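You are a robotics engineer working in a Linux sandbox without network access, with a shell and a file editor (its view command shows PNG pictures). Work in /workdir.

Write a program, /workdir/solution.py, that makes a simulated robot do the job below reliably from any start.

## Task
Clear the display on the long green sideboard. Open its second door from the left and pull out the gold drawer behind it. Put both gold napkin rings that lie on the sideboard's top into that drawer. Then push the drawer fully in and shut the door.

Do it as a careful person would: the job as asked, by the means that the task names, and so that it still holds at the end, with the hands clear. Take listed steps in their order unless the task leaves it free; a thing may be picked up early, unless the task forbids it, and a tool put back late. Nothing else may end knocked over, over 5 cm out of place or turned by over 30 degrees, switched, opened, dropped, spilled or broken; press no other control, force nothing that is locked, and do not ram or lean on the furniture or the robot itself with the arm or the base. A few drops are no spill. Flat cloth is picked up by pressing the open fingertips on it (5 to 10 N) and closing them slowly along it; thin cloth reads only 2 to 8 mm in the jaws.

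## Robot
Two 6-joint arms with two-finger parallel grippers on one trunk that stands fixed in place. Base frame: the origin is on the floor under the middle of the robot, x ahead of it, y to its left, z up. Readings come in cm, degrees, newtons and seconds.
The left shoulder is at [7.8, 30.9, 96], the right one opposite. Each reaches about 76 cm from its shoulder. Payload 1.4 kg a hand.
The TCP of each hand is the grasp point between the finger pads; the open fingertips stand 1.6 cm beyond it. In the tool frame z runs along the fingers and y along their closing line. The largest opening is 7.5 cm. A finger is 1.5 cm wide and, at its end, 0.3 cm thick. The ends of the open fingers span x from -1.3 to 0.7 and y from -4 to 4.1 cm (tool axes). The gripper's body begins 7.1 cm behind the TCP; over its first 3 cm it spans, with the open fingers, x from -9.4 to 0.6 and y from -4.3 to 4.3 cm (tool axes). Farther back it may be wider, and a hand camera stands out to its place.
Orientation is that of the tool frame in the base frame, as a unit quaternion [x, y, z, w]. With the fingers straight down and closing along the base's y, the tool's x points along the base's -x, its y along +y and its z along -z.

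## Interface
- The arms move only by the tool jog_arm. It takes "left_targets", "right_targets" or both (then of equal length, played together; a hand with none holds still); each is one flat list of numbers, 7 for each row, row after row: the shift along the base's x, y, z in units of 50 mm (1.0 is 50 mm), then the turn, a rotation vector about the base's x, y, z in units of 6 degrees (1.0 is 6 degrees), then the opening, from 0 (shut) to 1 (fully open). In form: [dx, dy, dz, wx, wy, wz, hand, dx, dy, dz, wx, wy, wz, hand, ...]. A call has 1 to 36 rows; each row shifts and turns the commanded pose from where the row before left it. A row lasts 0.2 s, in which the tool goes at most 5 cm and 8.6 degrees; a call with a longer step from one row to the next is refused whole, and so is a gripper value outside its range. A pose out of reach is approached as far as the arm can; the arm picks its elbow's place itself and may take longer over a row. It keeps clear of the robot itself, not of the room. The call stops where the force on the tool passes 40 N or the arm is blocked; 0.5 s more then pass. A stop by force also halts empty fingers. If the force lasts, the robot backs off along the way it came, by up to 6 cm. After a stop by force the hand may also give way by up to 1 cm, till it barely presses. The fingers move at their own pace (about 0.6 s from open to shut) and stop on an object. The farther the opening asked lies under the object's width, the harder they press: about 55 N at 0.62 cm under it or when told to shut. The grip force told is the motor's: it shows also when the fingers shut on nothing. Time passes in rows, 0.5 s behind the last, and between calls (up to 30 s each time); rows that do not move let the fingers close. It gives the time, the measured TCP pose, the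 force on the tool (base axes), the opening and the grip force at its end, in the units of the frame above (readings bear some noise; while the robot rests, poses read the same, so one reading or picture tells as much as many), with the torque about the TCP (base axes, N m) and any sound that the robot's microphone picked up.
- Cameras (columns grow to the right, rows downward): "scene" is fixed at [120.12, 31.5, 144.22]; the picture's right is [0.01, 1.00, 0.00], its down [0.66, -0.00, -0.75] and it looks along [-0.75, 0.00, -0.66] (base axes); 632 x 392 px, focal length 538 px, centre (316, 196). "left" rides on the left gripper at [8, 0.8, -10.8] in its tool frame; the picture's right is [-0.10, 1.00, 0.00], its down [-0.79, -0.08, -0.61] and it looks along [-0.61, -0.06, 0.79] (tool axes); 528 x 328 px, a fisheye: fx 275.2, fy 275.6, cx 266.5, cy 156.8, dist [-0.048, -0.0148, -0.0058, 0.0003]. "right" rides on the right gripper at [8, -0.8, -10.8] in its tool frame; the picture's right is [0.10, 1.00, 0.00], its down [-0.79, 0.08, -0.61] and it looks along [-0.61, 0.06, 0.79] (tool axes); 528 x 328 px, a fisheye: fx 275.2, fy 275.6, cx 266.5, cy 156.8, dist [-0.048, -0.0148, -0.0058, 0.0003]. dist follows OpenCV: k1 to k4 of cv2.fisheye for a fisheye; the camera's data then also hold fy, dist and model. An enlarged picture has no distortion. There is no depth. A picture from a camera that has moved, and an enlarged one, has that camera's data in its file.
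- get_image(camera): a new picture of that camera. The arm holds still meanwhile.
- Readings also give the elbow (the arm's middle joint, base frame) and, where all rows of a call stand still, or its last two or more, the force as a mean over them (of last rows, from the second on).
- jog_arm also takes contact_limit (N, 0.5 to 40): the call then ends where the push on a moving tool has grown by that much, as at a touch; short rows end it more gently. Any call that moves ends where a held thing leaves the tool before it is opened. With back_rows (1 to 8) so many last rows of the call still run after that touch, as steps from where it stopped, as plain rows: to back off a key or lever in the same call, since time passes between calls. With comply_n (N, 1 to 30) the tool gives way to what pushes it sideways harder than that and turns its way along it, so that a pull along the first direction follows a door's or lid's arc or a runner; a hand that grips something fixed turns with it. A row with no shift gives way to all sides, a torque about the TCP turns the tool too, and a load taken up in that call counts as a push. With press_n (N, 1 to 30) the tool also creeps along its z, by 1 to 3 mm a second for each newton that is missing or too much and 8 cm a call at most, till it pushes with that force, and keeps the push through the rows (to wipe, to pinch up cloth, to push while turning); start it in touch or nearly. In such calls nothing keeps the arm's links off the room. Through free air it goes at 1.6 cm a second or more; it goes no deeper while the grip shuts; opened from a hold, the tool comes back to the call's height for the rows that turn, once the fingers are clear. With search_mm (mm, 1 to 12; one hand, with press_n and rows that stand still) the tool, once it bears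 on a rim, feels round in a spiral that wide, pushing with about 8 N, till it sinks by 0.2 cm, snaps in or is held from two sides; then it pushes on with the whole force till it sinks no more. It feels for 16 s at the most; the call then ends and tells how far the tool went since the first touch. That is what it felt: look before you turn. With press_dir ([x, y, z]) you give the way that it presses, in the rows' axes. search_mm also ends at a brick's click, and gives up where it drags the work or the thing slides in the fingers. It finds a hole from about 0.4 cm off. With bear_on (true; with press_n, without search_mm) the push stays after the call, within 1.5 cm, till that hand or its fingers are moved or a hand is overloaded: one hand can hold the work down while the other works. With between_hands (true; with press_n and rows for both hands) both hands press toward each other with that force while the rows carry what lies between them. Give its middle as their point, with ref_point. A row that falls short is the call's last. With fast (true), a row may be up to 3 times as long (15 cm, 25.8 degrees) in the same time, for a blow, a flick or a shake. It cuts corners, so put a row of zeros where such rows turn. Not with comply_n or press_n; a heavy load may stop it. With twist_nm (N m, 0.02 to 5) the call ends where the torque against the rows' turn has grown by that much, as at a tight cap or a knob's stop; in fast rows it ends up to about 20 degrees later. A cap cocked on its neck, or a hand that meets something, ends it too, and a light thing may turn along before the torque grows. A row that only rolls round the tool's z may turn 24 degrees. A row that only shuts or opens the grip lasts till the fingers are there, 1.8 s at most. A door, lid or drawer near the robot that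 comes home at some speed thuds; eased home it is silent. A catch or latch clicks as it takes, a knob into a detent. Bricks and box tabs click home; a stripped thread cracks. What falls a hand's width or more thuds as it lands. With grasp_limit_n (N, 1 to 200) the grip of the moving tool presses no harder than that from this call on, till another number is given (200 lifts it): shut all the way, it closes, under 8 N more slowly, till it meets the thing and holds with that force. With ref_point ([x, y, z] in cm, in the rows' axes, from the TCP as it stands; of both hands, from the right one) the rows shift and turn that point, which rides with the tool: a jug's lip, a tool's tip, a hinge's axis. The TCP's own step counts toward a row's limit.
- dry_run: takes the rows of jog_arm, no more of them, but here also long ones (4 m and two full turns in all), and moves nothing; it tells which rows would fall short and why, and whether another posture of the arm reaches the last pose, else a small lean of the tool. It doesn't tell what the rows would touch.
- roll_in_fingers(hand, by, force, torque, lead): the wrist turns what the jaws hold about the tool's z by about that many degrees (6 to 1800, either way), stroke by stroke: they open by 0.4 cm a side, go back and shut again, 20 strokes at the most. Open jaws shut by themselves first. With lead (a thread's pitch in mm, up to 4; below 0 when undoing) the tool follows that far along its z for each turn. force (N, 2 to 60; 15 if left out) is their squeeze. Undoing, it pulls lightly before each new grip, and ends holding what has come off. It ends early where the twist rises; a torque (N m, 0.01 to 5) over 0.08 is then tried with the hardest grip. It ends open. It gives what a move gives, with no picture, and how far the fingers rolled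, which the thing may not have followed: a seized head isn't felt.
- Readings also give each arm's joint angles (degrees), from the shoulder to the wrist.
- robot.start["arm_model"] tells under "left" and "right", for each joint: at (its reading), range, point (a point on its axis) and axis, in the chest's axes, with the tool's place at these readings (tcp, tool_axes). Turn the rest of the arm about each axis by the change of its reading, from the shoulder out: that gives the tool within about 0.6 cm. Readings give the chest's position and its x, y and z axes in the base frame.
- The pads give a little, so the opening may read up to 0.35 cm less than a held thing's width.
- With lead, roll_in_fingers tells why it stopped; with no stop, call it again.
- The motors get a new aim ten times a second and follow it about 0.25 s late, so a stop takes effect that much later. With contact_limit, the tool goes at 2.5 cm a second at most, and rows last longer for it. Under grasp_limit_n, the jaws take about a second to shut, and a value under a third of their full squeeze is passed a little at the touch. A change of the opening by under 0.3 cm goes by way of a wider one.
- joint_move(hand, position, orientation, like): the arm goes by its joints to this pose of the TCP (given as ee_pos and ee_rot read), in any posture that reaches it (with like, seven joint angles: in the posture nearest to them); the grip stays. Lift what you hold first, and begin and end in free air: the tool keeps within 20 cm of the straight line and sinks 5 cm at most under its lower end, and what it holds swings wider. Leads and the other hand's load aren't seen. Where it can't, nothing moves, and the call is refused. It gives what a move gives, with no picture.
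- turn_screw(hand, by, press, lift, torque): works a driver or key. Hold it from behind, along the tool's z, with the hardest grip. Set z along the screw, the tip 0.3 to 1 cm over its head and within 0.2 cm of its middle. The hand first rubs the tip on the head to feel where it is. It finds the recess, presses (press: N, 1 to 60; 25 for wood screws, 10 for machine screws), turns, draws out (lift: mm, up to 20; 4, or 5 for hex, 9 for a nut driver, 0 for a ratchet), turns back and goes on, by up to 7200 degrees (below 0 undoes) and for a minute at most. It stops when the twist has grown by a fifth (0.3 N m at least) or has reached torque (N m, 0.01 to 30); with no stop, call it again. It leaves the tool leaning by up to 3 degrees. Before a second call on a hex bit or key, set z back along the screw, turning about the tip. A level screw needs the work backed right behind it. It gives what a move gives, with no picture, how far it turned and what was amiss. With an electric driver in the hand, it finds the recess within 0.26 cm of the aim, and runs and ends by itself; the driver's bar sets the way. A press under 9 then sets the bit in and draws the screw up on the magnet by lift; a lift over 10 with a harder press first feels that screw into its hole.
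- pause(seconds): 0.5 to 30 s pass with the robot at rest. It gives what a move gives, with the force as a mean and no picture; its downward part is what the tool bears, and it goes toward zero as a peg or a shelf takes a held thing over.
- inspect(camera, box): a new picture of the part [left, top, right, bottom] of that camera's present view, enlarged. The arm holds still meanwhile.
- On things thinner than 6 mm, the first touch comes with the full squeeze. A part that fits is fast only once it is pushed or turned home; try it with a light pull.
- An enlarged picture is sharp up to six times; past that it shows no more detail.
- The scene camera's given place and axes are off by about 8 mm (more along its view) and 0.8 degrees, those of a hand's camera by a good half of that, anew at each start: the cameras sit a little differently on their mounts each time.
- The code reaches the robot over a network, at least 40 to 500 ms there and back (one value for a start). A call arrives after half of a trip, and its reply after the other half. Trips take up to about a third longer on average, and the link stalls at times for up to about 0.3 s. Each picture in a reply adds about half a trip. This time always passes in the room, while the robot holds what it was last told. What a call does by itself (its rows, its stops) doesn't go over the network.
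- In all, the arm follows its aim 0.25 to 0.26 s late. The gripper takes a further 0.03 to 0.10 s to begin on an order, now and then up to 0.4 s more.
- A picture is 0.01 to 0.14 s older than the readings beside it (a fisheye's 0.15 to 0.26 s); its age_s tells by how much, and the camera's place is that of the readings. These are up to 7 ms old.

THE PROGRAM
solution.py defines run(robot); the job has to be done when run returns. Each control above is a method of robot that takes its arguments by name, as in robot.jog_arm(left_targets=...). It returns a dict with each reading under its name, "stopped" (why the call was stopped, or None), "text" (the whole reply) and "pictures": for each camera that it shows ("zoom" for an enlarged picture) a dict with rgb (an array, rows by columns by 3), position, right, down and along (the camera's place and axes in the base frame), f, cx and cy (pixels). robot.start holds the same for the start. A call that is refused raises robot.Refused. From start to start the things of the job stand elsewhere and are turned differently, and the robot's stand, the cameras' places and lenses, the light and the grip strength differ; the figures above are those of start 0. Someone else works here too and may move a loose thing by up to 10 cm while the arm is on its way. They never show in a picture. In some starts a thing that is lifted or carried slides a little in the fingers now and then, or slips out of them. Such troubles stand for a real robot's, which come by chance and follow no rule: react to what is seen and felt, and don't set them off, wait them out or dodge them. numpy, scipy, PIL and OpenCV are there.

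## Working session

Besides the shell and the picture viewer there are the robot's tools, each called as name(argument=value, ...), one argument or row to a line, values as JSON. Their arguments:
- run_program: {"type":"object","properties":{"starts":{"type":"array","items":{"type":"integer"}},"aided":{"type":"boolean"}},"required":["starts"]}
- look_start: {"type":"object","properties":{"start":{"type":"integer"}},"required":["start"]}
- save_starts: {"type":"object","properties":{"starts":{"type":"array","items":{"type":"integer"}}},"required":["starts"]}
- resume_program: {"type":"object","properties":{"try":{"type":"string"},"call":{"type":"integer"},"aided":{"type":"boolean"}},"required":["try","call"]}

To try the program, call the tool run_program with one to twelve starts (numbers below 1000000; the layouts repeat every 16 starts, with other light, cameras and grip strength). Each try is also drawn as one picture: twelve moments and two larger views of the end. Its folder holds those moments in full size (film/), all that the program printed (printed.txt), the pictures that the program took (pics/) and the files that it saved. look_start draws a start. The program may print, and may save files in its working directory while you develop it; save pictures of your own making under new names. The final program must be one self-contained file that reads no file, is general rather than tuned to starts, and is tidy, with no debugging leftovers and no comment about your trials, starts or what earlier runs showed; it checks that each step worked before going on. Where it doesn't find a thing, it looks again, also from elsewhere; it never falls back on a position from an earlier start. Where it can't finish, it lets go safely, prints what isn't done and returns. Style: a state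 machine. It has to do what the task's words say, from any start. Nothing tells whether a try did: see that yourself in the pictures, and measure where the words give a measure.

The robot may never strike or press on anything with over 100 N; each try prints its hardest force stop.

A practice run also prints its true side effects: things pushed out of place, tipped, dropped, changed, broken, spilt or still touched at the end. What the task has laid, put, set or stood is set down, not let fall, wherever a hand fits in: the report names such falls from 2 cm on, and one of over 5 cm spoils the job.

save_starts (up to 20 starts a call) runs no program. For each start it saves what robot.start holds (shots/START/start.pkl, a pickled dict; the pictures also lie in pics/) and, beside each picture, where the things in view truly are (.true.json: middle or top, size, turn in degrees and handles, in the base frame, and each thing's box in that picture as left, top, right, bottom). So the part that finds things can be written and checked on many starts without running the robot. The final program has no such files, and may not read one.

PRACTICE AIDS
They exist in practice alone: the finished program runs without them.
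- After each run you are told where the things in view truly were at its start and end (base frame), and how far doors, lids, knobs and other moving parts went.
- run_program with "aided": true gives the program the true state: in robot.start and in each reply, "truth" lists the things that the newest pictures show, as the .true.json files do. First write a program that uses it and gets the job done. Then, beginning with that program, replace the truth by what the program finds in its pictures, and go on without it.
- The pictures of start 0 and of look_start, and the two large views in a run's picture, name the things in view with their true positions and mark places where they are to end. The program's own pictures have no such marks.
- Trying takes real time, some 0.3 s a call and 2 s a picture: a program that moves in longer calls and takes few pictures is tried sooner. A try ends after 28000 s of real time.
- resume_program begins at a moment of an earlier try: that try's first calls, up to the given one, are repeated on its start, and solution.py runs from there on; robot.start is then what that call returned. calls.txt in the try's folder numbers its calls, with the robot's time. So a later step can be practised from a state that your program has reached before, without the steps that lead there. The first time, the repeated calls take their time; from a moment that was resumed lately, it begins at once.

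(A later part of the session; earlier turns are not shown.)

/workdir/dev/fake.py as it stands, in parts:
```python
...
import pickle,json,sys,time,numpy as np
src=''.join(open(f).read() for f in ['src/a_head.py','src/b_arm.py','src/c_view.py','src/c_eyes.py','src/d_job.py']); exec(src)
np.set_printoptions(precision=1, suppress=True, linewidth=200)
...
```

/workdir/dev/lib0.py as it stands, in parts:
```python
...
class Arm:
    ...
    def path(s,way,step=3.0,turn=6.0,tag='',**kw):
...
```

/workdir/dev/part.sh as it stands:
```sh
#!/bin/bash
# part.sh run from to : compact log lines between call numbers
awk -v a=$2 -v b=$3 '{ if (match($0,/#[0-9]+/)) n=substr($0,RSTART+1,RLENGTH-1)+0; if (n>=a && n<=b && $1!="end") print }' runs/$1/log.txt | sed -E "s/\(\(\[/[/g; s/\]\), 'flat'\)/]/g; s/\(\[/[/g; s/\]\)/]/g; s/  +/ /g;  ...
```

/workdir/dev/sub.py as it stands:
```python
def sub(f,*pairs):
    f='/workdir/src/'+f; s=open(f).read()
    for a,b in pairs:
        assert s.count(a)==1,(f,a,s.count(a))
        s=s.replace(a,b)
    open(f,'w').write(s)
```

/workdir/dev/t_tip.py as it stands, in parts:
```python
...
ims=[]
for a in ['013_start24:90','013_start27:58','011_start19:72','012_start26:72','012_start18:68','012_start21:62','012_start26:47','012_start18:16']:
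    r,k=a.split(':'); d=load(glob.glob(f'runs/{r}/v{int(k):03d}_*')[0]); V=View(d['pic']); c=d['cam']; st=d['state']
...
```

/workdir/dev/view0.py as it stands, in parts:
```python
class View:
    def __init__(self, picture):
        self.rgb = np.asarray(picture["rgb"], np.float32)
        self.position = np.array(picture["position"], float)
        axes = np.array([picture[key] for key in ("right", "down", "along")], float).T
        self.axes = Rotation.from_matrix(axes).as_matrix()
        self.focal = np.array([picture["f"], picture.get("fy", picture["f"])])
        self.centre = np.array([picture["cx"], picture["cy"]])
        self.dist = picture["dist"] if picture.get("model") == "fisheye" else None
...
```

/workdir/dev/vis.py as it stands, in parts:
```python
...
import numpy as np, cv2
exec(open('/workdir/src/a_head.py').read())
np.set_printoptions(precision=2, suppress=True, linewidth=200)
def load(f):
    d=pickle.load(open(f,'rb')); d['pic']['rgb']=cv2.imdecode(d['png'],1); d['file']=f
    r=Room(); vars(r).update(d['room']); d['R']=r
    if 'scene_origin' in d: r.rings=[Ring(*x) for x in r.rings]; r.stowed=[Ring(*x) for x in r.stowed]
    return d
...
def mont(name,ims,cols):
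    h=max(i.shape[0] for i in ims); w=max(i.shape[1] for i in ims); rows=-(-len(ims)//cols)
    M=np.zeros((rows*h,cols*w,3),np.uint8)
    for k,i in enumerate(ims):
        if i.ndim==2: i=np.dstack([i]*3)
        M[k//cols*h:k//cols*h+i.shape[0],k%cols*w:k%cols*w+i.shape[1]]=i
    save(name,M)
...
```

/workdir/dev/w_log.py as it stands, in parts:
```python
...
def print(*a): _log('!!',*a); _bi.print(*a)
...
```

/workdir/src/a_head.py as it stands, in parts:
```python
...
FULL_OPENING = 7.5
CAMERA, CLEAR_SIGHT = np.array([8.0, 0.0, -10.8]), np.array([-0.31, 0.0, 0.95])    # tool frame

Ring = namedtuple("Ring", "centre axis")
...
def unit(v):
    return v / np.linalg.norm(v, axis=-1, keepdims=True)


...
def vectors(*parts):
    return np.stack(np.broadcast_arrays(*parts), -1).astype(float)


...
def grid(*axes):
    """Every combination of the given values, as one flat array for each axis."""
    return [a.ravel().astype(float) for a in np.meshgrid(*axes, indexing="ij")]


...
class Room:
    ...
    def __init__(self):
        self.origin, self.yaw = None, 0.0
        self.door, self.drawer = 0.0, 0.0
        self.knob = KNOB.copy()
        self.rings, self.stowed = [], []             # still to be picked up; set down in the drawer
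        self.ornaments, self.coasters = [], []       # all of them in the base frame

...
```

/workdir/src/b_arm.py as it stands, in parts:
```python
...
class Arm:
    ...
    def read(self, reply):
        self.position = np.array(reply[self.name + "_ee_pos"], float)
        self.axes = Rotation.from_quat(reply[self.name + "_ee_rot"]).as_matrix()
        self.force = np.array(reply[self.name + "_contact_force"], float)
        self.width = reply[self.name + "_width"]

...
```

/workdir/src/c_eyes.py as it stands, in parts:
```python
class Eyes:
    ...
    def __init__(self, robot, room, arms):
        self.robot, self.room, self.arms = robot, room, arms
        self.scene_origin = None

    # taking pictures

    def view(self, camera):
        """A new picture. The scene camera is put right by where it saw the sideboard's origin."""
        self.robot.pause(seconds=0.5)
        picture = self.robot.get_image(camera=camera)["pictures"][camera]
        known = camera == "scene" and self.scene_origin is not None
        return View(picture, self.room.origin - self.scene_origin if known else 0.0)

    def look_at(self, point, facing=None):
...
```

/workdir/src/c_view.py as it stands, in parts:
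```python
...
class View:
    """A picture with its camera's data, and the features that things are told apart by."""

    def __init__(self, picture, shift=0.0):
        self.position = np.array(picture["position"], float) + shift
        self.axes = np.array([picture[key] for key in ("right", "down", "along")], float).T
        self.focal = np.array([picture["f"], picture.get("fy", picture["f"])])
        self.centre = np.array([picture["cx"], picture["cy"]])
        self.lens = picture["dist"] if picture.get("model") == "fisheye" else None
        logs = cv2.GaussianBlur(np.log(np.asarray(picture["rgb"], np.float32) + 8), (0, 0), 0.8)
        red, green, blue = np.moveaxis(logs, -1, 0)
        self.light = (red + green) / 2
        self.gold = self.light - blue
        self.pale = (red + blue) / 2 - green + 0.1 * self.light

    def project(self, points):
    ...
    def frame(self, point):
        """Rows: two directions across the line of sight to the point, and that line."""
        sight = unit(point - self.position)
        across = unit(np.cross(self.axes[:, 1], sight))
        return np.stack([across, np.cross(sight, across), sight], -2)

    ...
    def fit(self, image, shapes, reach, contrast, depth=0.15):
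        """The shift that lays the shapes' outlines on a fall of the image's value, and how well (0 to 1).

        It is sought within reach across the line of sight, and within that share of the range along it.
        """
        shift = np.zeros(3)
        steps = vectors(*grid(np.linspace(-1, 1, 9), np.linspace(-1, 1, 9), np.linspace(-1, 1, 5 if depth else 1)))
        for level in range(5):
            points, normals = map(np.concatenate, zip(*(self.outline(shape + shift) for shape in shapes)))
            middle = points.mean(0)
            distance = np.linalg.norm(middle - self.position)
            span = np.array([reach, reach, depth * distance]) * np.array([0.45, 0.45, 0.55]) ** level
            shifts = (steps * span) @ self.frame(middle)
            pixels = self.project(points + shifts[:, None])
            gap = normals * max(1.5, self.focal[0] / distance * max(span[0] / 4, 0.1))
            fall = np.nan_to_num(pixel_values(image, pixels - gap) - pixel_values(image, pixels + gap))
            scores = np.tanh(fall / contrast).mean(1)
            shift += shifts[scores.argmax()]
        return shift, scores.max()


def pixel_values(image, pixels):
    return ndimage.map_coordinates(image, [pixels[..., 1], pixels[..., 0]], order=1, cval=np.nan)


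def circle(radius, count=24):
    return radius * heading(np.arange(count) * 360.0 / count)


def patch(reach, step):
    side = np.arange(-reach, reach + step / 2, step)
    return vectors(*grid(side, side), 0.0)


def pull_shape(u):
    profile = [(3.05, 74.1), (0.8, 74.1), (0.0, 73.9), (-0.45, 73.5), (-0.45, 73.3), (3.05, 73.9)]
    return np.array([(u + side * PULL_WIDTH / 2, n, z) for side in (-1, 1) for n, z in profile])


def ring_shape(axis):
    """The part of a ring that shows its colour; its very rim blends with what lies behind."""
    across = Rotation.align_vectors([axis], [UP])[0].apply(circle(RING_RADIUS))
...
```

View /workdir/v/a.png

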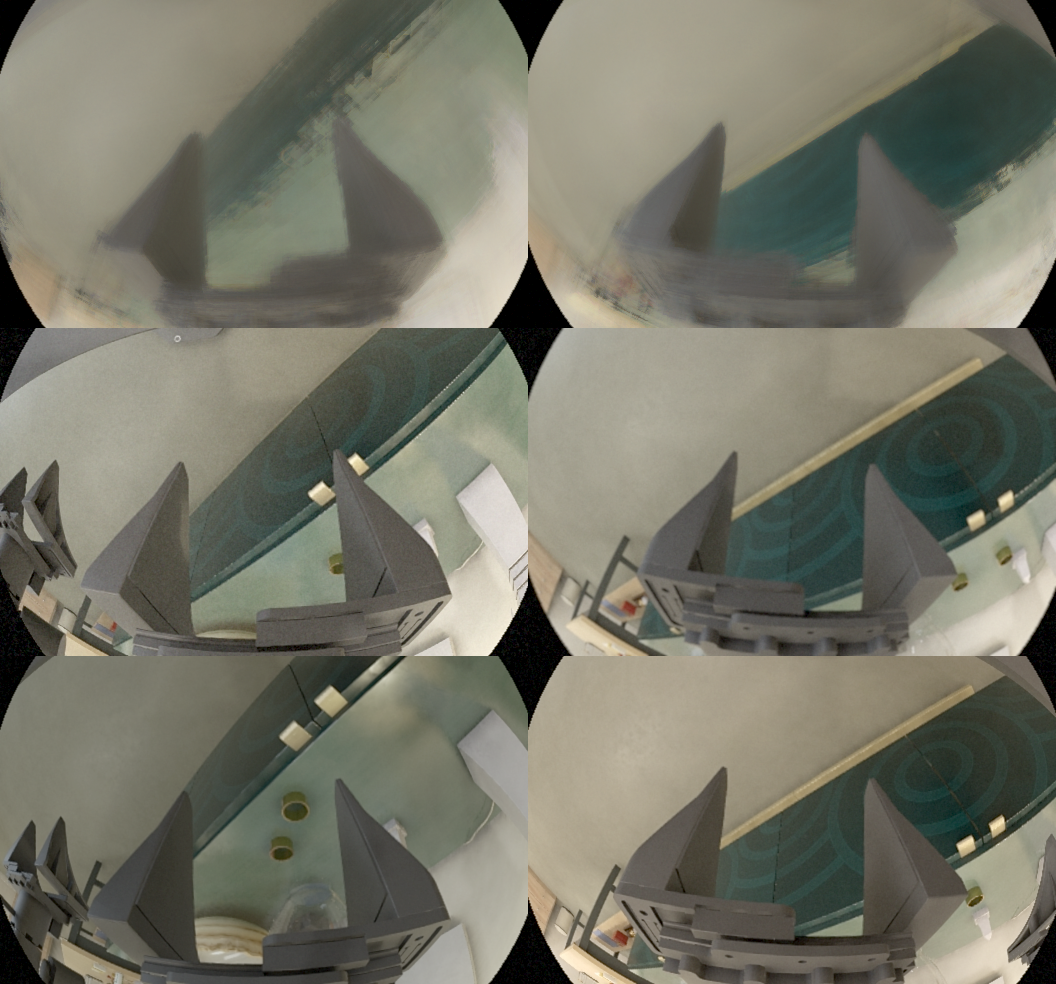

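```bash
cd /workdir && cat > dev/t_f2.py <<'E'
__name__='x'
exec(open('/workdir/dev/vis.py').read()); exec(open('/workdir/src/c_view.py').read())
from scipy.optimize import minimize
D=[]
for k in range(56):
    st=pickle.load(open(f'shots/{k}/start.pkl','rb'))
    for c in ('left','right'):
        pic=st['pictures'][c]; V=View(pic); p=np.array(st[c+'_ee_pos']); A=Rotation.from_quat(st[c+'_ee_rot']).as_matrix()
        V.position=A.T@(V.position-p); V.axes=A.T@V.axes
        V.logs=cv2.GaussianBlur(np.log(np.asarray(pic['rgb'],np.float32)+8),(0,0),.8); V.rgb=pic['rgb']; V.w=st[c+'_width']; V.name=f'{k}{c[0]}'
        D.append(V)
print(D[0].position,D[1].position,np.std([V.position for V in D[::2]],0),np.std([V.axes for V in D[::2]],0).max(),{V.w for V in D})
def ray(V,px):
    m=(np.array(px)-V.centre)/V.focal; r=np.linalg.norm(m); a=r
    for _ in range(20): a=r/np.polyval([*V.lens[::-1],1.],a*a)
    return V.axes@np.r_[m/r*np.sin(a),np.cos(a)]
V=D[0]
for px in [(203,140),(206,160),(207,200),(207,240),(207,280)]:
    d=ray(V,px); print('in L',V.position+d*(-3.75-V.position[1])/d[1])
for px in [(335,125),(337,150),(343,200),(350,250)]:
    d=ray(V,px); print('in R',V.position+d*(3.75-V.position[1])/d[1])
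for px in [(194,133),(170,165),(140,203),(115,230),(100,245),(341,117),(368,158),(410,195),(430,215),(440,243)]:
    d=ray(V,px); print('out',V.position+d*(.7-V.position[0])/d[0])
pickle.dump([dict(position=V.position,axes=V.axes,focal=V.focal,centre=V.centre,lens=V.lens,rgb=V.rgb,w=V.w,name=V.name) for V in D],open('/tmp/D.pkl','wb'))
K=3
ims=[cv2.resize((255*(D[i].rgb[100:300,70:470]/255.)**.6).astype(np.uint8),None,fx=K,fy=K,interpolation=cv2.INTER_CUBIC) for i in (15,)]
mont('v/a.png',ims,1)
E
python3 dev/t_f2.py
```

```text
[  7.98   0.81 -10.79] [  8.    -0.78 -10.74] [0.03 0.03 0.02] 0.0014484359694500186 {7.51, 7.49, 7.5}
in L [-0.43 -3.75  2.19]
in L [-1.56 -3.75  1.74]
in L [-3.05 -3.75 -0.1 ]
in L [-4.2  -3.75 -2.14]
in L [-5.16 -3.75 -4.23]
in R [0.15 3.75 1.7 ]
in R [-0.96  3.75  0.92]
in R [-2.55  3.75 -1.3 ]
in R [-3.5   3.75 -3.83]
out [ 0.7  -3.8   1.22]
out [ 0.7  -4.43 -1.39]
out [ 0.7  -5.19 -3.8 ]
out [ 0.7  -5.92 -5.29]
out [ 0.7  -6.4  -6.09]
out [0.7  4.04 1.58]
out [ 0.7   4.45 -1.99]
out [ 0.7   5.54 -4.4 ]
out [ 0.7   5.99 -5.52]
out [ 0.7   5.9  -6.79]
```

View /workdir/v/a.png

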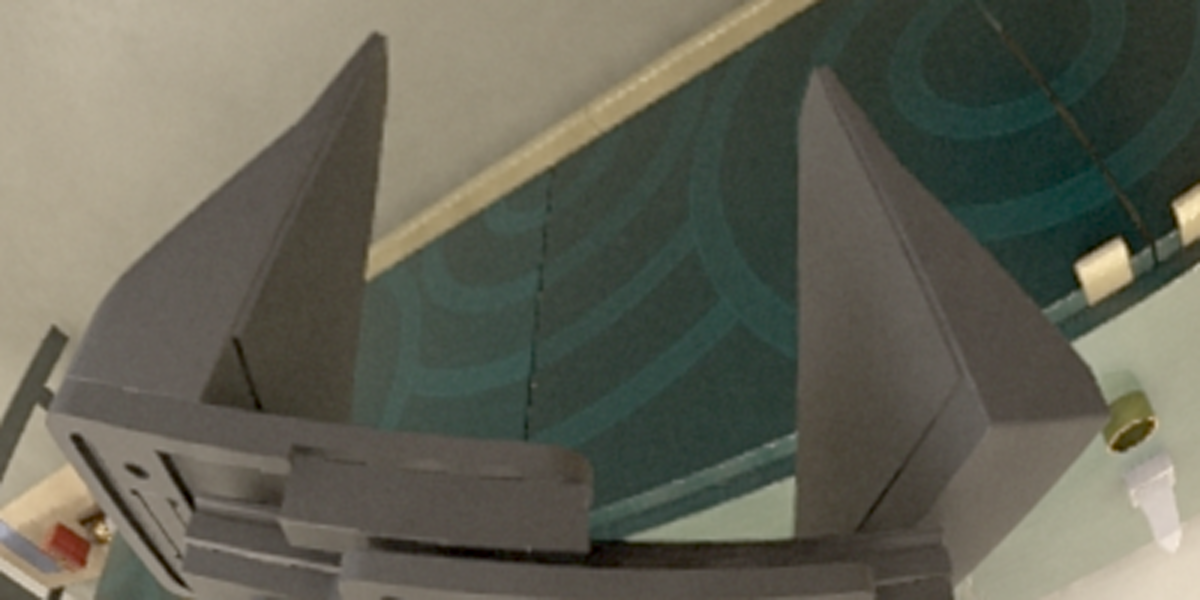

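```bash
cd /workdir && cat > dev/t_f3.py <<'E'
__name__='x'
exec(open('/workdir/dev/vis.py').read()); exec(open('/workdir/src/c_view.py').read())
from scipy.optimize import minimize
import time
D=[]
for d in pickle.load(open('/tmp/D.pkl','rb')):
    V=View.__new__(View); vars(V).update(d); V.logs=cv2.GaussianBlur(np.log(np.asarray(V.rgb,np.float32)+8),(0,0),.8); D.append(V)
P0=np.array([(-3.5,0,-2.0),(-1.3,0,1.1),(0.4,0,1.6),(0.7,0.25,1.6),(0.7,0.7,-1.7),(0.7,2.0,-5.0)])
CN=[10,5,1,10,10]
def edges(P,w):
    a=[];t=[]
    for s in(-1,1):
        Q=(P+[0,w/2,0])*[1,s,1]
        for p,q,n in zip(Q,Q[1:],CN):
            a.append(p+(q-p)*((np.arange(n)+.5)/n)[:,None]); t.append(np.tile(unit(q-p),(n,1)))
    return np.concatenate(a),np.concatenate(t)
def score(V,P,shifts,gap):
    a,t=edges(P,V.w)
    nr=unit(V.project(a+.1*t)-V.project(a))[:,::-1]*[1,-1]*gap
    px=V.project(a-shifts[:,None])
    d=np.stack([pixel_values(V.logs[...,c],px+nr)-pixel_values(V.logs[...,c],px-nr) for c in range(3)],-1)
    m=d.mean(-1); d=np.sqrt(m**2+3*((d-m[...,None])**2).sum(-1))
    return np.tanh(np.nan_to_num(d)/.3).mean(1)
steps=vectors(*grid(np.linspace(-1,1,11),np.linspace(-1,1,11),np.linspace(-1,1,9)))
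def fit(V,P):
    s=np.zeros(3)
    for lv in range(5):
        span=np.array([1.3,1.3,2.0])*.4**lv
        S=s+(steps*span)@V.axes.T
        sc=score(V,P,S,max(1.3,4*.5**lv)); s=S[sc.argmax()]
    return s,sc.max()
if __name__=='x':
  P=P0.copy()
  for it in range(4):
    t=time.time(); F=[fit(V,P) for V in D]; S=np.array([f[0] for f in F]); sc=np.array([f[1] for f in F])
    C=np.array([s@V.axes for s,V in zip(S,D)])
    print(it,'%.1fs'%(time.time()-t),'score',np.percentile(sc,[0,10,50,100]),'mean',S[::2].mean(0),S[1::2].mean(0),'sd cam axes',C.std(0))
    P=P-S.mean(0)*[1,0,1]; S=S-S.mean(0)*[1,0,1]
    free=[(0,0),(1,0),(1,2),(2,0),(3,1),(3,2),(4,1),(4,2),(5,1),(2,2)]
    def mk(x):
        Q=P.copy()
        for v,(i,j) in zip(x,free): Q[i,j]+=v
        return Q
    r=minimize(lambda x:-np.mean([score(V,mk(x),s[None],1.3)[0] for V,s in zip(D[::3],S[::3])]),np.zeros(len(free)),method='Powell',options=dict(maxiter=1,xtol=.01),bounds=[(-.3,.3)]*len(free))
    P=mk(r.x); print(P.tolist().__repr__()[:0],P.round(2).tolist())
  pickle.dump((P,S,sc),open('/tmp/P.pkl','wb'))
  for V,s,c in zip(D,S,sc):
      if c<.5 or np.linalg.norm(s)>1.3 or V.name[:2] in('24','26','27'): print(V.name,s,s@V.axes,'%.2f'%c)
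E
time python3 dev/t_f3.py
```

```text
0 17.0s score [0.61 0.71 0.8  0.93] mean [-0.2   0.01  0.12] [-0.12  0.03 -0.08] sd cam axes [0.28 0.24 0.57]
 [[-3.07, 0.0, -2.02], [-1.02, 0.0, 1.17], [0.28, 0.0, 1.66], [0.86, 0.08, 1.28], [0.86, 0.74, -1.68], [0.86, 2.09, -5.02]]
1 19.8s score [0.72 0.82 0.89 0.97] mean [-0.03  0.01  0.12] [ 0.04  0.04 -0.09] sd cam axes [0.28 0.25 0.57]
 [[-3.1, 0.0, -2.03], [-0.95, 0.0, 1.15], [0.38, 0.0, 1.66], [0.86, 0.1, 1.25], [0.86, 0.72, -1.69], [0.86, 2.12, -5.03]]
2 18.3s score [0.73 0.83 0.9  0.98] mean [-0.03  0.01  0.1 ] [ 0.04  0.04 -0.11] sd cam axes [0.28 0.25 0.57]
 [[-3.13, 0.0, -2.03], [-0.94, 0.0, 1.16], [0.42, 0.0, 1.66], [0.85, 0.11, 1.23], [0.85, 0.7, -1.68], [0.85, 2.12, -5.03]]
3 19.6s score [0.73 0.83 0.9  0.98] mean [-0.04  0.01  0.1 ] [ 0.04  0.04 -0.1 ] sd cam axes [0.28 0.25 0.57]
 [[-3.13, 0.0, -2.03], [-0.94, 0.0, 1.16], [0.43, 0.0, 1.66], [0.85, 0.13, 1.22], [0.85, 0.7, -1.66], [0.85, 2.13, -5.03]]
7l [-1.04  0.45  1.01] [0.55 0.17 1.41] 0.94
24l [-0.49  0.42  0.96] [ 0.47 -0.24  1.03] 0.89
24r [ 0.53 -0.54 -0.54] [-0.48 -0.12 -0.78] 0.93
26l [ 0.47 -0.29 -0.4 ] [-0.34 -0.1  -0.58] 0.97
26r [-0.13  0.13  0.17] [0.12 0.01 0.22] 0.96
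27l [ 0.51 -0.33 -0.43] [-0.38 -0.11 -0.63] 0.89
27r [-0.08  0.14 -0.15] [ 0.13  0.17 -0.06] 0.96
32r [-0.67  0.32  1.14] [ 0.25 -0.15  1.33] 0.95
34l [ 0.38  0.06 -1.28] [ 0.02  0.48 -1.25] 0.80
39l [ 1.31  0.24 -0.38] [ 0.11 -0.82 -1.12] 0.86
43l [-1.03  0.22  1.68] [ 0.32 -0.23  1.94] 0.86
real	1m20.832s
user	1m14.685s
sys	0m6.331s
```

```bash
cd /workdir && cat > dev/t_f4.py <<'E'
__name__='y'
exec(open('/workdir/dev/t_f3.py').read().replace("__name__='x'","",1))
P,S,sc=pickle.load(open('/tmp/P.pkl','rb'))
def prep(d):
    c=d['cam']; st=d['state']; V=View(d['pic']); p=np.array(st[c+'_ee_pos']); A=Rotation.from_quat(st[c+'_ee_rot']).as_matrix()
    V.position=A.T@(V.position-p); V.axes=A.T@V.axes; V.rgb=d['pic']['rgb']
    V.logs=cv2.GaussianBlur(np.log(np.asarray(V.rgb,np.float32)+8),(0,0),.8); V.w=st[c+'_width']; return V
for r in ('013_start24','013_start27'):
    for f in sorted(glob.glob(f'runs/{r}/v*.pkl'))[:16]:
        d=load(f)
        if d['cam']=='scene': continue
        V=prep(d); s,c=fit(V,P); print(r,os.path.basename(f)[1:4],d['cam'],V.w,s,'%.2f'%c)
ims=[]
for i in list(np.argsort(sc)[:4])+[86,48]:
    V=D[i]; K=2; im=cv2.resize((255*(V.rgb[90:270,100:440]/255.)**.6).astype(np.uint8),None,fx=K,fy=K,interpolation=cv2.INTER_CUBIC)
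    for q in V.project(edges(P,V.w)[0]-S[i]): cv2.circle(im,tuple(np.round((q+.5-[100,90])*K).astype(int)),1,(255,0,255),-1)
    cv2.putText(im,V.name+' %.2f'%sc[i],(4,14),0,.5,(255,255,0),1); ims.append(im)
mont('v/a.png',ims,2)
E
python3 dev/t_f4.py
```

```text
013_start24 009 left 6.0 [-0.61  0.41  1.1 ] 0.92
013_start24 012 left 6.0 [-0.55  0.44  0.99] 0.88
013_start24 023 left 7.49 [-0.58  0.44  1.06] 0.90
013_start24 036 right 7.5 [ 0.61 -0.57 -0.72] 0.86
013_start24 040 left 4.48 [-0.61  0.4   1.13] 0.85
013_start24 044 left 4.48 [-0.62  0.41  1.14] 0.85
013_start24 052 left 4.55 [-0.58  0.42  1.11] 0.93
013_start24 056 left 7.5 [-0.51  0.46  0.89] 0.81
013_start24 058 left 7.5 [-0.53  0.44  0.97] 0.81
013_start24 061 left 6.8 [-0.57  0.4   1.09] 0.94
013_start24 064 left 6.8 [-0.56  0.45  1.11] 0.94
013_start24 076 left 7.49 [-0.47  0.42  0.94] 0.73
013_start24 078 left 7.49 [-0.47  0.42  0.94] 0.74
013_start27 009 left 5.98 [ 0.44 -0.3  -0.42] 0.99
013_start27 012 left 5.98 [ 0.46 -0.33 -0.51] 0.91
013_start27 022 left 7.49 [ 0.51 -0.3  -0.49] 0.93
013_start27 034 left 7.46 [ 0.48 -0.3  -0.36] 0.92
013_start27 037 left 4.48 [ 0.44 -0.34 -0.43] 0.88
013_start27 041 left 4.48 [ 0.47 -0.33 -0.54] 0.86
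013_start27 049 left 4.44 [ 0.41 -0.34 -0.34] 0.95
013_start27 053 left 7.46 [ 0.51 -0.32 -0.45] 0.87
013_start27 055 left 7.46 [ 0.53 -0.32 -0.45] 0.87
013_start27 058 left 6.75 [ 0.48 -0.33 -0.5 ] 0.96
013_start27 061 left 6.75 [ 0.49 -0.35 -0.53] 0.90
013_start27 064 left 6.75 [ 0.47 -0.34 -0.48] 0.96
013_start27 067 left 6.75 [ 0.48 -0.34 -0.39] 0.96
013_start27 070 left 6.75 [ 0.49 -0.35 -0.48] 0.97
```

View /workdir/v/a.png

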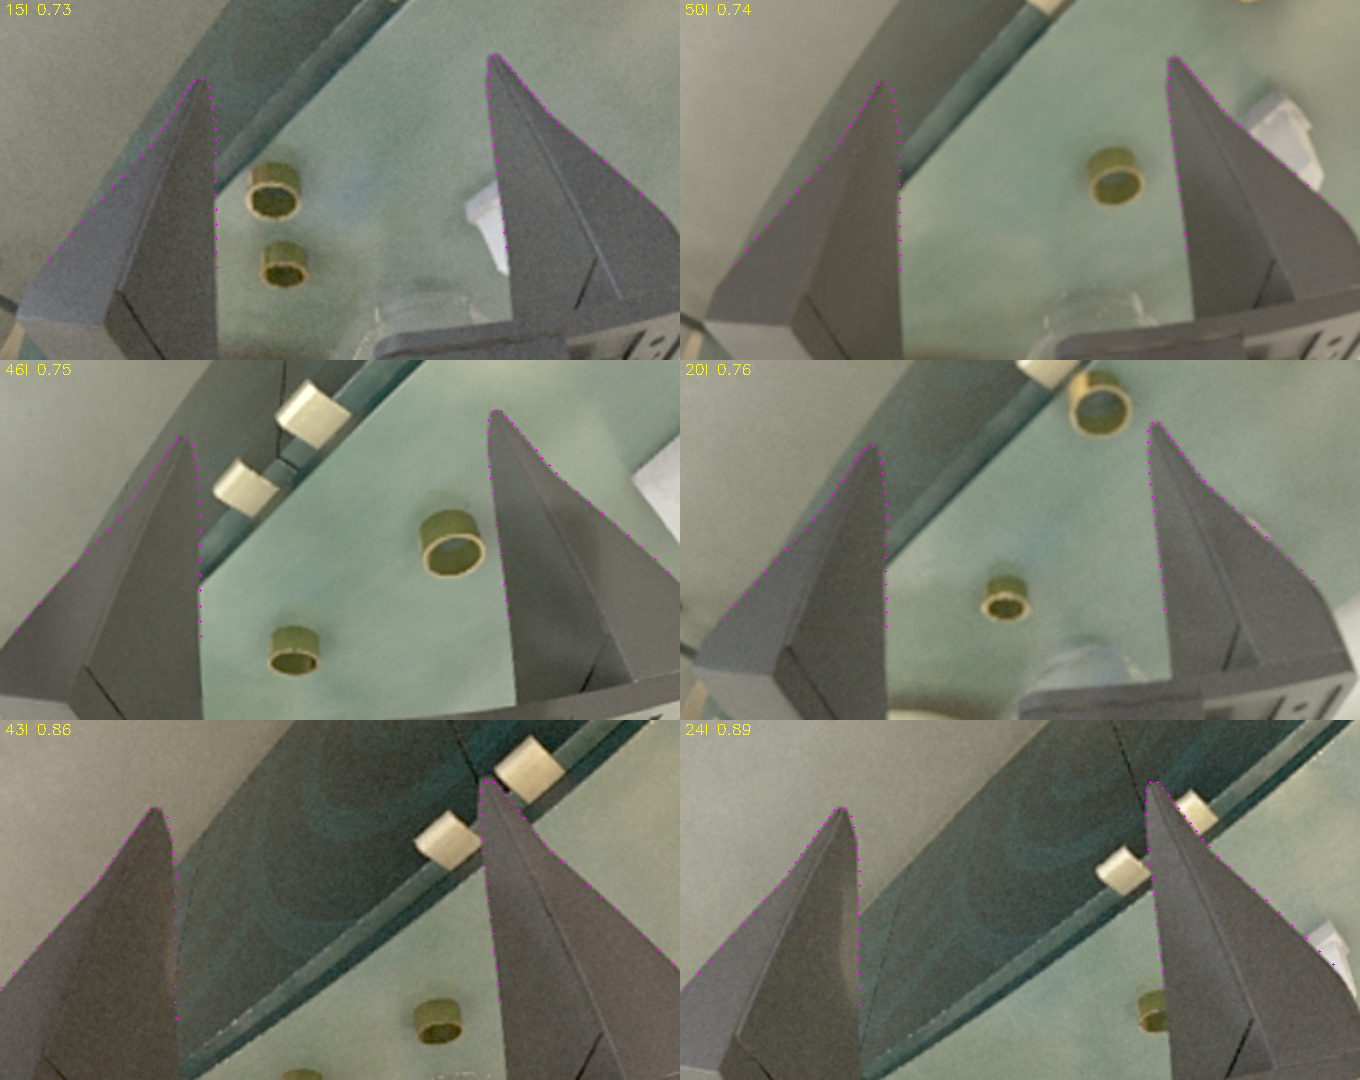

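```bash
cd /workdir && cat > /tmp/e.py <<'E'
exec(open('/workdir/dev/sub.py').read())
sub('a_head.py',('''CAMERA, CLEAR_SIGHT = np.array([8.0, 0.0, -10.8]), np.array([-0.31, 0.0, 0.95])    # tool frame
''','''
# In the tool frame: the hand's camera, a line of sight past the fingers, and a finger's outline as
# that camera sees it (y from the pad outward).
CAMERA, CLEAR_SIGHT = np.array([8.0, 0.0, -10.8]), np.array([-0.31, 0.0, 0.95])
FINGER_OUTLINE = np.array([(-3.13, 0.0, -2.03), (-0.94, 0.0, 1.16), (0.43, 0.0, 1.66),
                           (0.85, 0.13, 1.22), (0.85, 0.7, -1.66), (0.85, 2.13, -5.03)])
'''))
sub('c_view.py',('''        logs = cv2.GaussianBlur(np.log(np.asarray(picture["rgb"], np.float32) + 8), (0, 0), 0.8)
        red, green, blue = np.moveaxis(logs, -1, 0)
''','''        logs = cv2.GaussianBlur(np.log(np.asarray(picture["rgb"], np.float32) + 8), (0, 0), 0.8)
        self.colours = red, green, blue = np.moveaxis(logs, -1, 0)
'''),('''        return shift, scores.max()

''','''        return shift, scores.max()

    def fit_fingers(self, arm):
        """How well this hand's fingers show (0 to 1), and by them its camera's offset in the tool frame."""
        corners = np.array([(FINGER_OUTLINE + [0, arm.width / 2, 0]) * [1, side, 1] for side in (-1, 1)])
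        corners = arm.position + corners @ arm.axes.T
        sides, counts = np.diff(corners, axis=1), [10, 5, 1, 10, 10]
        shares = np.concatenate([(np.arange(count) + 0.5) / count for count in counts])[:, None]
        starts, sides = (np.repeat(part, counts, axis=1) for part in (corners[:, :-1], sides))
        points = starts + shares * sides
        normals = unit(self.project(points + 0.05 * sides) - self.project(points))[..., ::-1] * [1, -1]
        steps = vectors(*grid(np.linspace(-1.3, 1.3, 11), np.linspace(-1.3, 1.3, 11), np.linspace(-2, 2, 9)))
        offset = np.zeros(3)
        for level in range(5):
            offsets = offset + 0.4 ** level * steps @ self.axes.T
            pixels, gap = self.project(points - offsets[:, None, None]), normals * max(1.3, 4 * 0.5 ** level)
            change = np.nan_to_num([pixel_values(image, pixels + gap) - pixel_values(image, pixels - gap)
                                    for image in self.colours])
            scores = np.tanh(np.sqrt(change.mean(0) ** 2 + 9 * change.var(0)) / 0.3).mean((1, 2))
            offset = offsets[scores.argmax()]
        return scores.max(), offset @ arm.axes

'''))
sub('c_eyes.py',('''        self.scene_origin = None

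''','''        self.scene_origin = None
        self.mounts = {arm.name: (0.0, np.zeros(3)) for arm in arms}    # how sure; the camera's offset

'''),('''        """A new picture. The scene camera is put right by where it saw the sideboard's origin."""
        self.robot.pause(seconds=0.5)
        picture = self.robot.get_image(camera=camera)["pictures"][camera]
        known = camera == "scene" and self.scene_origin is not None
        return View(picture, self.room.origin - self.scene_origin if known else 0.0)
''','''        """A new picture, with its camera put right: a hand's by the fingers, the scene's by the sideboard."""
        self.robot.pause(seconds=0.5)
        reply = self.robot.get_image(camera=camera)
        view = View(reply["pictures"][camera])
        if camera == "scene" and self.scene_origin is not None:
            view.position += self.room.origin - self.scene_origin
        for arm in self.arms:
            arm.read(reply)
            if arm.name == camera:
                if self.mounts[camera][0] < 0.85 and arm.width > 4:
                    self.mounts[camera] = max(self.mounts[camera], view.fit_fingers(arm), key=lambda fit: fit[0])
                view.position += arm.axes @ self.mounts[camera][1]
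        return view
'''))
sub('c_view.py',('''    def __init__(self, picture, shift=0.0):
        self.position = np.array(picture["position"], float) + shift
''','''    def __init__(self, picture):
        self.position = np.array(picture["position"], float)
'''))
E
python3 /tmp/e.py; cat > dev/t_f5.py <<'E'
__name__='x'
exec(open('/workdir/dev/vis.py').read()); exec(open('/workdir/src/c_view.py').read())
import types,time
def armof(d):
    c=d['cam']; st=d['state']
    return types.SimpleNamespace(position=np.array(st[c+'_ee_pos']),axes=Rotation.from_quat(st[c+'_ee_rot']).as_matrix(),width=st[c+'_width'])
for r in sorted(glob.glob('runs/01[0-3]_*')):
    out={'left':[],'right':[]}
    for f in sorted(glob.glob(f'{r}/v*.pkl'))[:12]:
        d=load(f)
        if d['cam']=='scene' or len(out[d['cam']])>4: continue
        out[d['cam']].append(np.r_[View(d['pic']).fit_fingers(armof(d))[::-1]])
    for c,o in out.items():
        if o: o=np.array(o); m=np.median(o[:,:3],0); print(r[5:],c[0],m,'dev',np.linalg.norm(o[:,:3]-m,axis=1),'sc',o[:,3])
E
time python3 dev/t_f5.py; grep -n "slip\|left the\|leaves\|!!" runs/013_start0/log.txt; head -c 600 runs/013_start0/calls.txt
```

```text
010_start17 l [ 0.18 -0.71  0.09] dev [0.09 0.05 0.09 0.07 0.1 ] sc [0.99 0.89 0.81 0.93 0.86]
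010_start26 l [ 0.45 -0.31 -0.25] dev [0.03 0.08 0.01 0.02 0.02] sc [0.95 0.89 0.89 0.93 0.89]
011_start19 l [-0.34  0.03  0.21] dev [0.] sc [0.95]
011_start19 r [ 0.43  0.59 -0.07] dev [0.04 0.09 0.16 0.13 0.04] sc [0.93 0.89 0.89 0.94 0.82]
011_start20 l [ 0.21  0.04 -0.24] dev [0.] sc [0.76]
011_start20 r [-0.    0.23  0.02] dev [0.05 0.   0.08 0.16 0.17] sc [0.94 0.89 0.9  0.97 0.88]
011_start25 l [ 0.18 -0.18 -0.03] dev [0.04 0.04 0.03 0.08 0.02] sc [0.95 0.91 0.9  0.97 0.96]
011_start26 l [ 0.44 -0.3  -0.2 ] dev [0.08 0.17 0.   0.03 0.04] sc [0.95 0.89 0.86 0.82 0.96]
011_start26 r [-0.1   0.12  0.27] dev [0.16 0.28 0.14 0.   0.  ] sc [0.86 0.8  0.87 0.86 0.86]
012_start16 l [ 0.36 -0.19 -0.02] dev [0.03 0.02 0.12 0.09 0.01] sc [0.91 0.84 0.88 0.89 0.81]
012_start18 l [ 0.48  0.25 -0.58] dev [0.13 0.12 0.04 0.07 0.  ] sc [0.83 0.8  0.94 0.7  0.71]
012_start18 r [ 0.27  0.39 -0.6 ] dev [0.11 0.03 0.05 0.1  0.1 ] sc [0.9  0.89 0.87 0.89 0.93]
012_start21 l [ 0.18 -0.08 -0.49] dev [0.08 0.07 0.15 0.03 0.13] sc [0.91 0.83 0.85 0.93 0.82]
012_start22 l [-0.19 -0.01 -0.23] dev [0.05 0.11 0.04 0.06 0.08] sc [0.9  0.92 0.86 0.9  0.78]
012_start22 r [ 0.4   0.65 -0.58] dev [0.] sc [0.89]
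012_start25 l [ 0.17 -0.19  0.03] dev [0.01 0.04 0.11 0.03 0.04] sc [0.94 0.94 0.92 0.89 0.97]
012_start26 l [ 0.45 -0.31 -0.21] dev [0.06 0.07 0.04 0.07 0.04] sc [0.96 0.9  0.85 0.83 0.97]
012_start26 r [-0.14  0.13  0.29] dev [0.14 0.01 0.06 0.08 0.02] sc [0.86 0.8  0.87 0.84 0.83]
013_start0 l [-0.47  0.09  0.55] dev [0.08 0.01 0.01 0.05 0.03] sc [0.93 0.94 0.89 0.94 0.92]
013_start23 l [ 1.    0.08 -0.57] dev [0.07 0.01 0.04 0.05 0.13] sc [0.96 0.96 0.93 0.91 0.81]
013_start23 r [ 0.19  0.34 -0.1 ] dev [0.] sc [0.94]
013_start24 l [-0.61  0.42  1.1 ] dev [0.01 0.13 0.05 0.04 0.05] sc [0.92 0.88 0.9  0.85 0.85]
013_start24 r [ 0.62 -0.57 -0.74] dev [0.] sc [0.86]
013_start27 l [ 0.47 -0.3  -0.44] dev [0.03 0.09 0.07 0.08 0.04] sc [0.99 0.91 0.93 0.92 0.88]
013_start28 l [-0.51 -0.07  0.13] dev [0.12 0.04 0.09 0.06 0.04] sc [0.96 0.89 0.9  0.93 0.83]
013_start29 l [-0.19  0.05  0.62] dev [0.06 0.01 0.04 0.2  0.02] sc [0.98 0.96 0.89 0.92 0.87]
013_start29 r [ 0.14  0.49 -0.15] dev [0.] sc [0.89]
013_start3 l [-0.4   0.28  0.84] dev [0.06 0.04 0.04 0.08 0.08] sc [0.89 0.85 0.85 0.93 0.88]
013_start3 r [-0.59  0.06  0.16] dev [0.01 0.05 0.08 0.06 0.05] sc [0.93 0.93 0.89 0.85 0.96]
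013_start30 l [ 0.2  -0.22 -0.27] dev [0.04 0.06 0.2  0.1  0.05] sc [0.98 0.98 0.87 0.86 0.92]
013_start31 l [-0.21 -0.01  0.02] dev [0.18 0.04 0.14 0.01 0.01] sc [0.8  0.79 0.95 0.66 0.66]
013_start31 r [ 0.15  0.02 -0.05] dev [0.15 0.1  0.08 0.12 0.09] sc [0.99 0.98 0.86 0.89 0.95]
77:  #70 124s l n=20 [ 5.5  9.1 82.8] lag [0. 0. 0.] F [ 4.  4. -0.] w 0.0 t34 e55 ['stopped in row 5 (left hand): the held thing left the tool; ']
79:!! stow_ring: the left arm was stopped (stopped in row 5 (left hand): the held thing left the tool; the commanded pose is now the measured one)
173:!! The job is done.
1 1.1 s pause
2 1.1 s get_image
3 5.7 s jog_arm
4 7.2 s jog_arm
5 8.3 s pause
6 8.3 s get_image
7 11.7 s jog_arm
8 12.8 s pause
9 12.8 s get_image
10 13.9 s jog_arm
11 14.9 s pause
12 15.0 s get_image
13 17.0 s jog_arm
14 18.0 s pause
15 18.1 s get_image
16 19.5 s jog_arm
17 20.3 s jog_arm
18 21.6 s jog_arm
19 23.0 s jog_arm
20 24.6 s jog_arm
21 29.1 s jog_arm
22 30.9 s jog_arm
23 33.0 s jog_arm
24 35.0 s jog_arm
25 36.1 s pause
26 36.1 s get_image
27 42.5 s jog_arm
28 43.3 s jog_arm
29 46.4 s jog_arm
30 50.4 s jog_arm
31 55.5 s jog_arm
32 62.1 s jog_arm
33 63.6 s jog_arm
34 66.1 s jog_arm
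35 
real	0m30.455s
user	0m28.876s
sys	0m1.506s
```

```bash
cd /workdir && dev/part.sh 013_start0 56 100 170; grep -c "" runs/013_start0/log.txt; for r in runs/01[0-3]_*; do echo $r $(grep -m1 "TRUE" $r/log.txt | sed 's/.*TRUE//') "->" $(grep -m3 " -- ring" $r/log.txt | sed 's/.*TRUE//' | tail -1); done | sed -E 's/\(\[/[/g; s/\]\)/]/g; s/  +/ /g' | cut -c1-150
```

```text
 -- survey #57 [[[-0.3, 10.9, 78.2], [-6.4, 16.4, 78.5]], []] T [[-0.9, 11., 77.2], [-7.6, 17.3, 77.2]]
== find_rings #57
 -- survey #59 [[[-0.5, 11.3, 78.], [-6.5, 16.6, 78.5], [-2., 14.6, 76.9], 'SIDE 70')], []] T [[-0.9, 11., 77.2], [-7.6, 17.3, 77.2]]
== pick_ring #59
 #60 112s l n=8 [1.3 7.9 84.8] lag [0.2 -0. -0.4] F [5. 3. -1.] w 6.8 t33 e63 
 -- ring #62 [-0.6 10.7 78.2]  T [[-0.9, 11., 77.2], [-7.6, 17.3, 77.2]]
 #63 114s l n=3 [0.5 9.1 83.3] lag [0.3 0.2 0.9] F [1. -0. 2.] w 6.8 t33 e66 
 #64 115s l n=1 [0.2 8.9 82.4] lag [0.2 0.1 0.9] F [0. -1. 2.] w 6.8 t33 e68 
 -- ring #66 [-0.7 10.6 78.1]  T [[-0.9, 11., 77.2], [-7.6, 17.3, 77.2]]
 #67 119s l n=8 [-0.6 10.4 79.1] lag [0.2 0.3 0.9] F [1. -1. 2.] w 6.8 t34 e69 
 #68 121s l n=3 [-0.6 10.3 79.] lag [0.2 0.2 0.7] F [0. 0. 2.] w 4.4 t34 e70 
== stow_ring #68
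 #69 123s l n=4 [-0.7 10. 82.1] lag [-0.1 -0.4 -0.9] F [6. 7. -3.] w 4.4 t33 e66 
 #70 124s l n=20 [5.5 9.1 82.8] lag [0. 0. 0.] F [4. 4. -0.] w 0.0 t34 e55 ['stopped in row 5 (left hand): the held thing left the tool; ']
!! stow_ring: the left arm was stopped (stopped in row 5 (left hand): the held thing left the tool; the commanded pose is now the measured one)
== find_rings #70
 -- survey #72 [[[-0.4, 9.7, 78.2], [-6.9, 16.9, 78.5]], []] T [[-0.7, 10., 77.2], [-7.6, 17.3, 77.2]]
== pick_ring #72
 #73 136s l n=32 [-2.2 7.4 86.4] lag [0.3 0.5 1.] F [3. 1. -1.] w 6.78 t31 e89 
 -- ring #75 [-1.5 9.8 78.3]  T [[-0.7, 10., 77.2], [-7.6, 17.3, 77.2]]
 #76 138s l n=3 [-2.8 8.5 83.1] lag [-0.3 0. 0.6] F [-1. -3. 2.] w 6.78 t30 e89 
 #77 139s l n=1 [-2.6 8.5 82.6] lag [-0.3 0.1 0.6] F [-4. -6. 2.] w 6.78 t30 e89 
 -- ring #79 [-1.5 9.7 78.2]  T [[-0.7, 10., 77.2], [-7.6, 17.3, 77.2]]
 #80 143s l n=8 [-1.9 9.4 79.2] lag [-0.4 -0. 0.5] F [-5. -7. 1.] w 6.78 t30 e87 
 #81 144s l n=3 [-1.7 9.4 79.2] lag [-0.3 0. 0.6] F [-3. -2. 1.] w 4.4 t30 e87 
== stow_ring #81
 #82 146s l n=4 [-2. 9.2 82.6] lag [-0.3 -0.2 -0.6] F [1. 1. -2.] w 4.4 t29 e84 
 #83 150s l n=21 [18.2 -4.7 69.2] lag [-0.1 0. 0.9] F [-2. -0. 2.] w 4.33 t30 e48 
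 #84 151s l n=1 [17.9 -4.9 68.1] lag [-0.5 -0.2 0.5] F [-2. -0. 1.] w 4.33 t29 e48 
 #85 153s l n=6 [18.8 -4.2 66.8] lag [0.5 0.5 2.] F [-9. -3. 7.] w 4.33 t30 e44 
 #86 155s l n=3 [18.9 -4.2 66.9] lag [0.5 0.5 2.1] F [-1. -1. -0.] w 5.93 t30 e44 
 #87 157s l n=8 [17.7 -4.8 75.7] lag [-0.6 -0.1 -0.9] F [3. 2. -3.] w 5.93 t29 e47 
== check_ring #87
 #88 159s l n=4 [17. -8.1 81.6] lag [-0.1 -0.1 -0.] F [-9. -4. -1.] w 7.5 t10 e33 
 -- survey #90 [[[-6.6, 16.9, 78.4]], [[18.6, -3.1, 66.4]]] T [[18.8, -2.7, 65.2], [-7.6, 17.3, 77.2]]
== find_rings #90
 -- survey #92 [[[-6.6, 16.8, 78.5], [-5., 14.1, 79.5]], [[18.6, -3.1, 66.4]]] T [[18.8, -2.7, 65.2], [-7.6, 17.3, 77.2]]
== pick_ring #92
 #93 168s l n=9 [-5.4 13.6 85.2] lag [-0. -0.3 -0.4] F [5. 7. -1.] w 6.8 t27 e60 
 -- ring #95 [-7.4 17.1 78.5]  T [[18.8, -2.7, 65.2], [-7.6, 17.3, 77.2]]
 #96 171s l n=3 [-6.8 15.7 83.7] lag [-0.1 0.1 0.9] F [1. 0. 2.] w 6.8 t28 e60 
 #97 172s l n=1 [-6.7 15.7 82.9] lag [-0.1 0.1 1.] F [3. 2. 0.] w 6.8 t28 e61 
 -- ring #99 [-7.5 17. 78.4]  T [[18.8, -2.7, 65.2], [-7.6, 17.3, 77.2]]
 #100 176s l n=8 [-7.2 16.7 79.5] lag [0.1 0.1 0.9] F [-1. -2. 1.] w 6.8 t28 e61 
173
runs/010_start17 [[19.8, 11.9, 77.2], [-0.3, 15.7, 77.2]] -> [[22.4, -5.6, 65.2], [-1.1, 16. , 77.2]]
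runs/010_start26 [[16.6, 9. , 77.2], [-8.6, 14.2, 77.2]] ->
runs/011_start19 [[16.2, 15.6, 77.2], [ 7.1, 10.5, 77.2]] -> [[16.9, 13.3, 77.2], [ 7.8, 8.2, 77.2]]
runs/011_start20 [[21.7, 15. , 77.2], [ 0.2, 5.9, 77.2]] -> [[21. , 14.2, 77.2]]
runs/011_start25 [[ 4.5, 14.1, 77.2], [-4. , 17.4, 77.2]] ->
runs/011_start26 [[16.6, 9. , 77.2], [-8.6, 14.2, 77.2]] -> [[18. , 8.9, 77.2], [-7.2, 14.1, 77.2]]
runs/012_start16 [[-1.6, 11.5, 77.2], [-8.1, 17.8, 77.2]] -> [[-0.4, 10.1, 77.2], [-6.9, 16.4, 77.2]]
runs/012_start18 [[ 8.5, 16.8, 77.2], [-10.4, 10.6, 77.2]] -> [[10.1, 14.4, 77.2], [18. , -7.1, 65.2]]
runs/012_start21 [[ 7. , 16.6, 77.2], [-2.6, 17.4, 77.2]] -> [[ 0.9, 21.5, 77.2], [20.7, -5.6, 65.2]]
runs/012_start22 [[ 6.8, 8.4, 77.2], [-8.7, 18.8, 77.2]] -> [[ 9.1, 5.6, 77.2], [19.9, -4.4, 65.2]]
runs/012_start25 [[ 4.5, 14.1, 77.2], [-4. , 17.4, 77.2]] -> [[ 5.3, 17.5, 77.2], [-3.2, 20.7, 77.2]]
runs/012_start26 [[16.6, 9. , 77.2], [-8.6, 14.2, 77.2]] -> [[18. , 8.9, 77.2], [-7.2, 14.1, 77.2]]
runs/013_start0 [[-3.8, 11.5, 77.2], [-10.5, 17.7, 77.2]] -> [[-0.7, 10. , 77.2], [-7.6, 17.3, 77.2]]
runs/013_start23 [[17.7, 5.5, 77.2], [ 3.8, 14. , 77.2]] -> [[15.4, 5.3, 77.2], [17.3, -4.7, 65.2]]
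runs/013_start24 [[ 8.8, 15.9, 77.2], [-3.9, 16. , 77.2]] -> [[ 7.8, 16.5, 77.2], [20.5, -5.9, 65.2]]
runs/013_start27 [[31.8, 12.9, 77.2], [13.9, 14.8, 77.2]] -> [[36.8, 16.2, 77.2], [13.6, 13.3, 77.2]]
runs/013_start28 [[ 1.5, 15.8, 77.2], [-8.8, 12.7, 77.2]] -> [[ 2. , 16.8, 77.2], [19.3, -5.7, 65.2]]
runs/013_start29 [[21.7, 13.5, 77.2], [27.7, 6.4, 77.2]] -> [[22. , 15.4, 77.2], [28. , 8.3, 77.2]]
runs/013_start3 [[19.2, 15.1, 77.2], [10.2, 9.7, 77.2]] -> [[17. , 15.2, 77.2], [19.7, -6.7, 65.2]]
runs/013_start30 [[13. , 11.2, 77.2], [-4.2, 12.1, 77.2]] -> [[10.3, 13.2, 77.2], [-6.9, 14.1, 77.2]]
runs/013_start31 [[30.5, 10.8, 77.2], [22.8, 4.2, 77.2]] -> [[26.3, 13.1, 77.2], [19. , -6.5, 65.2]]
```

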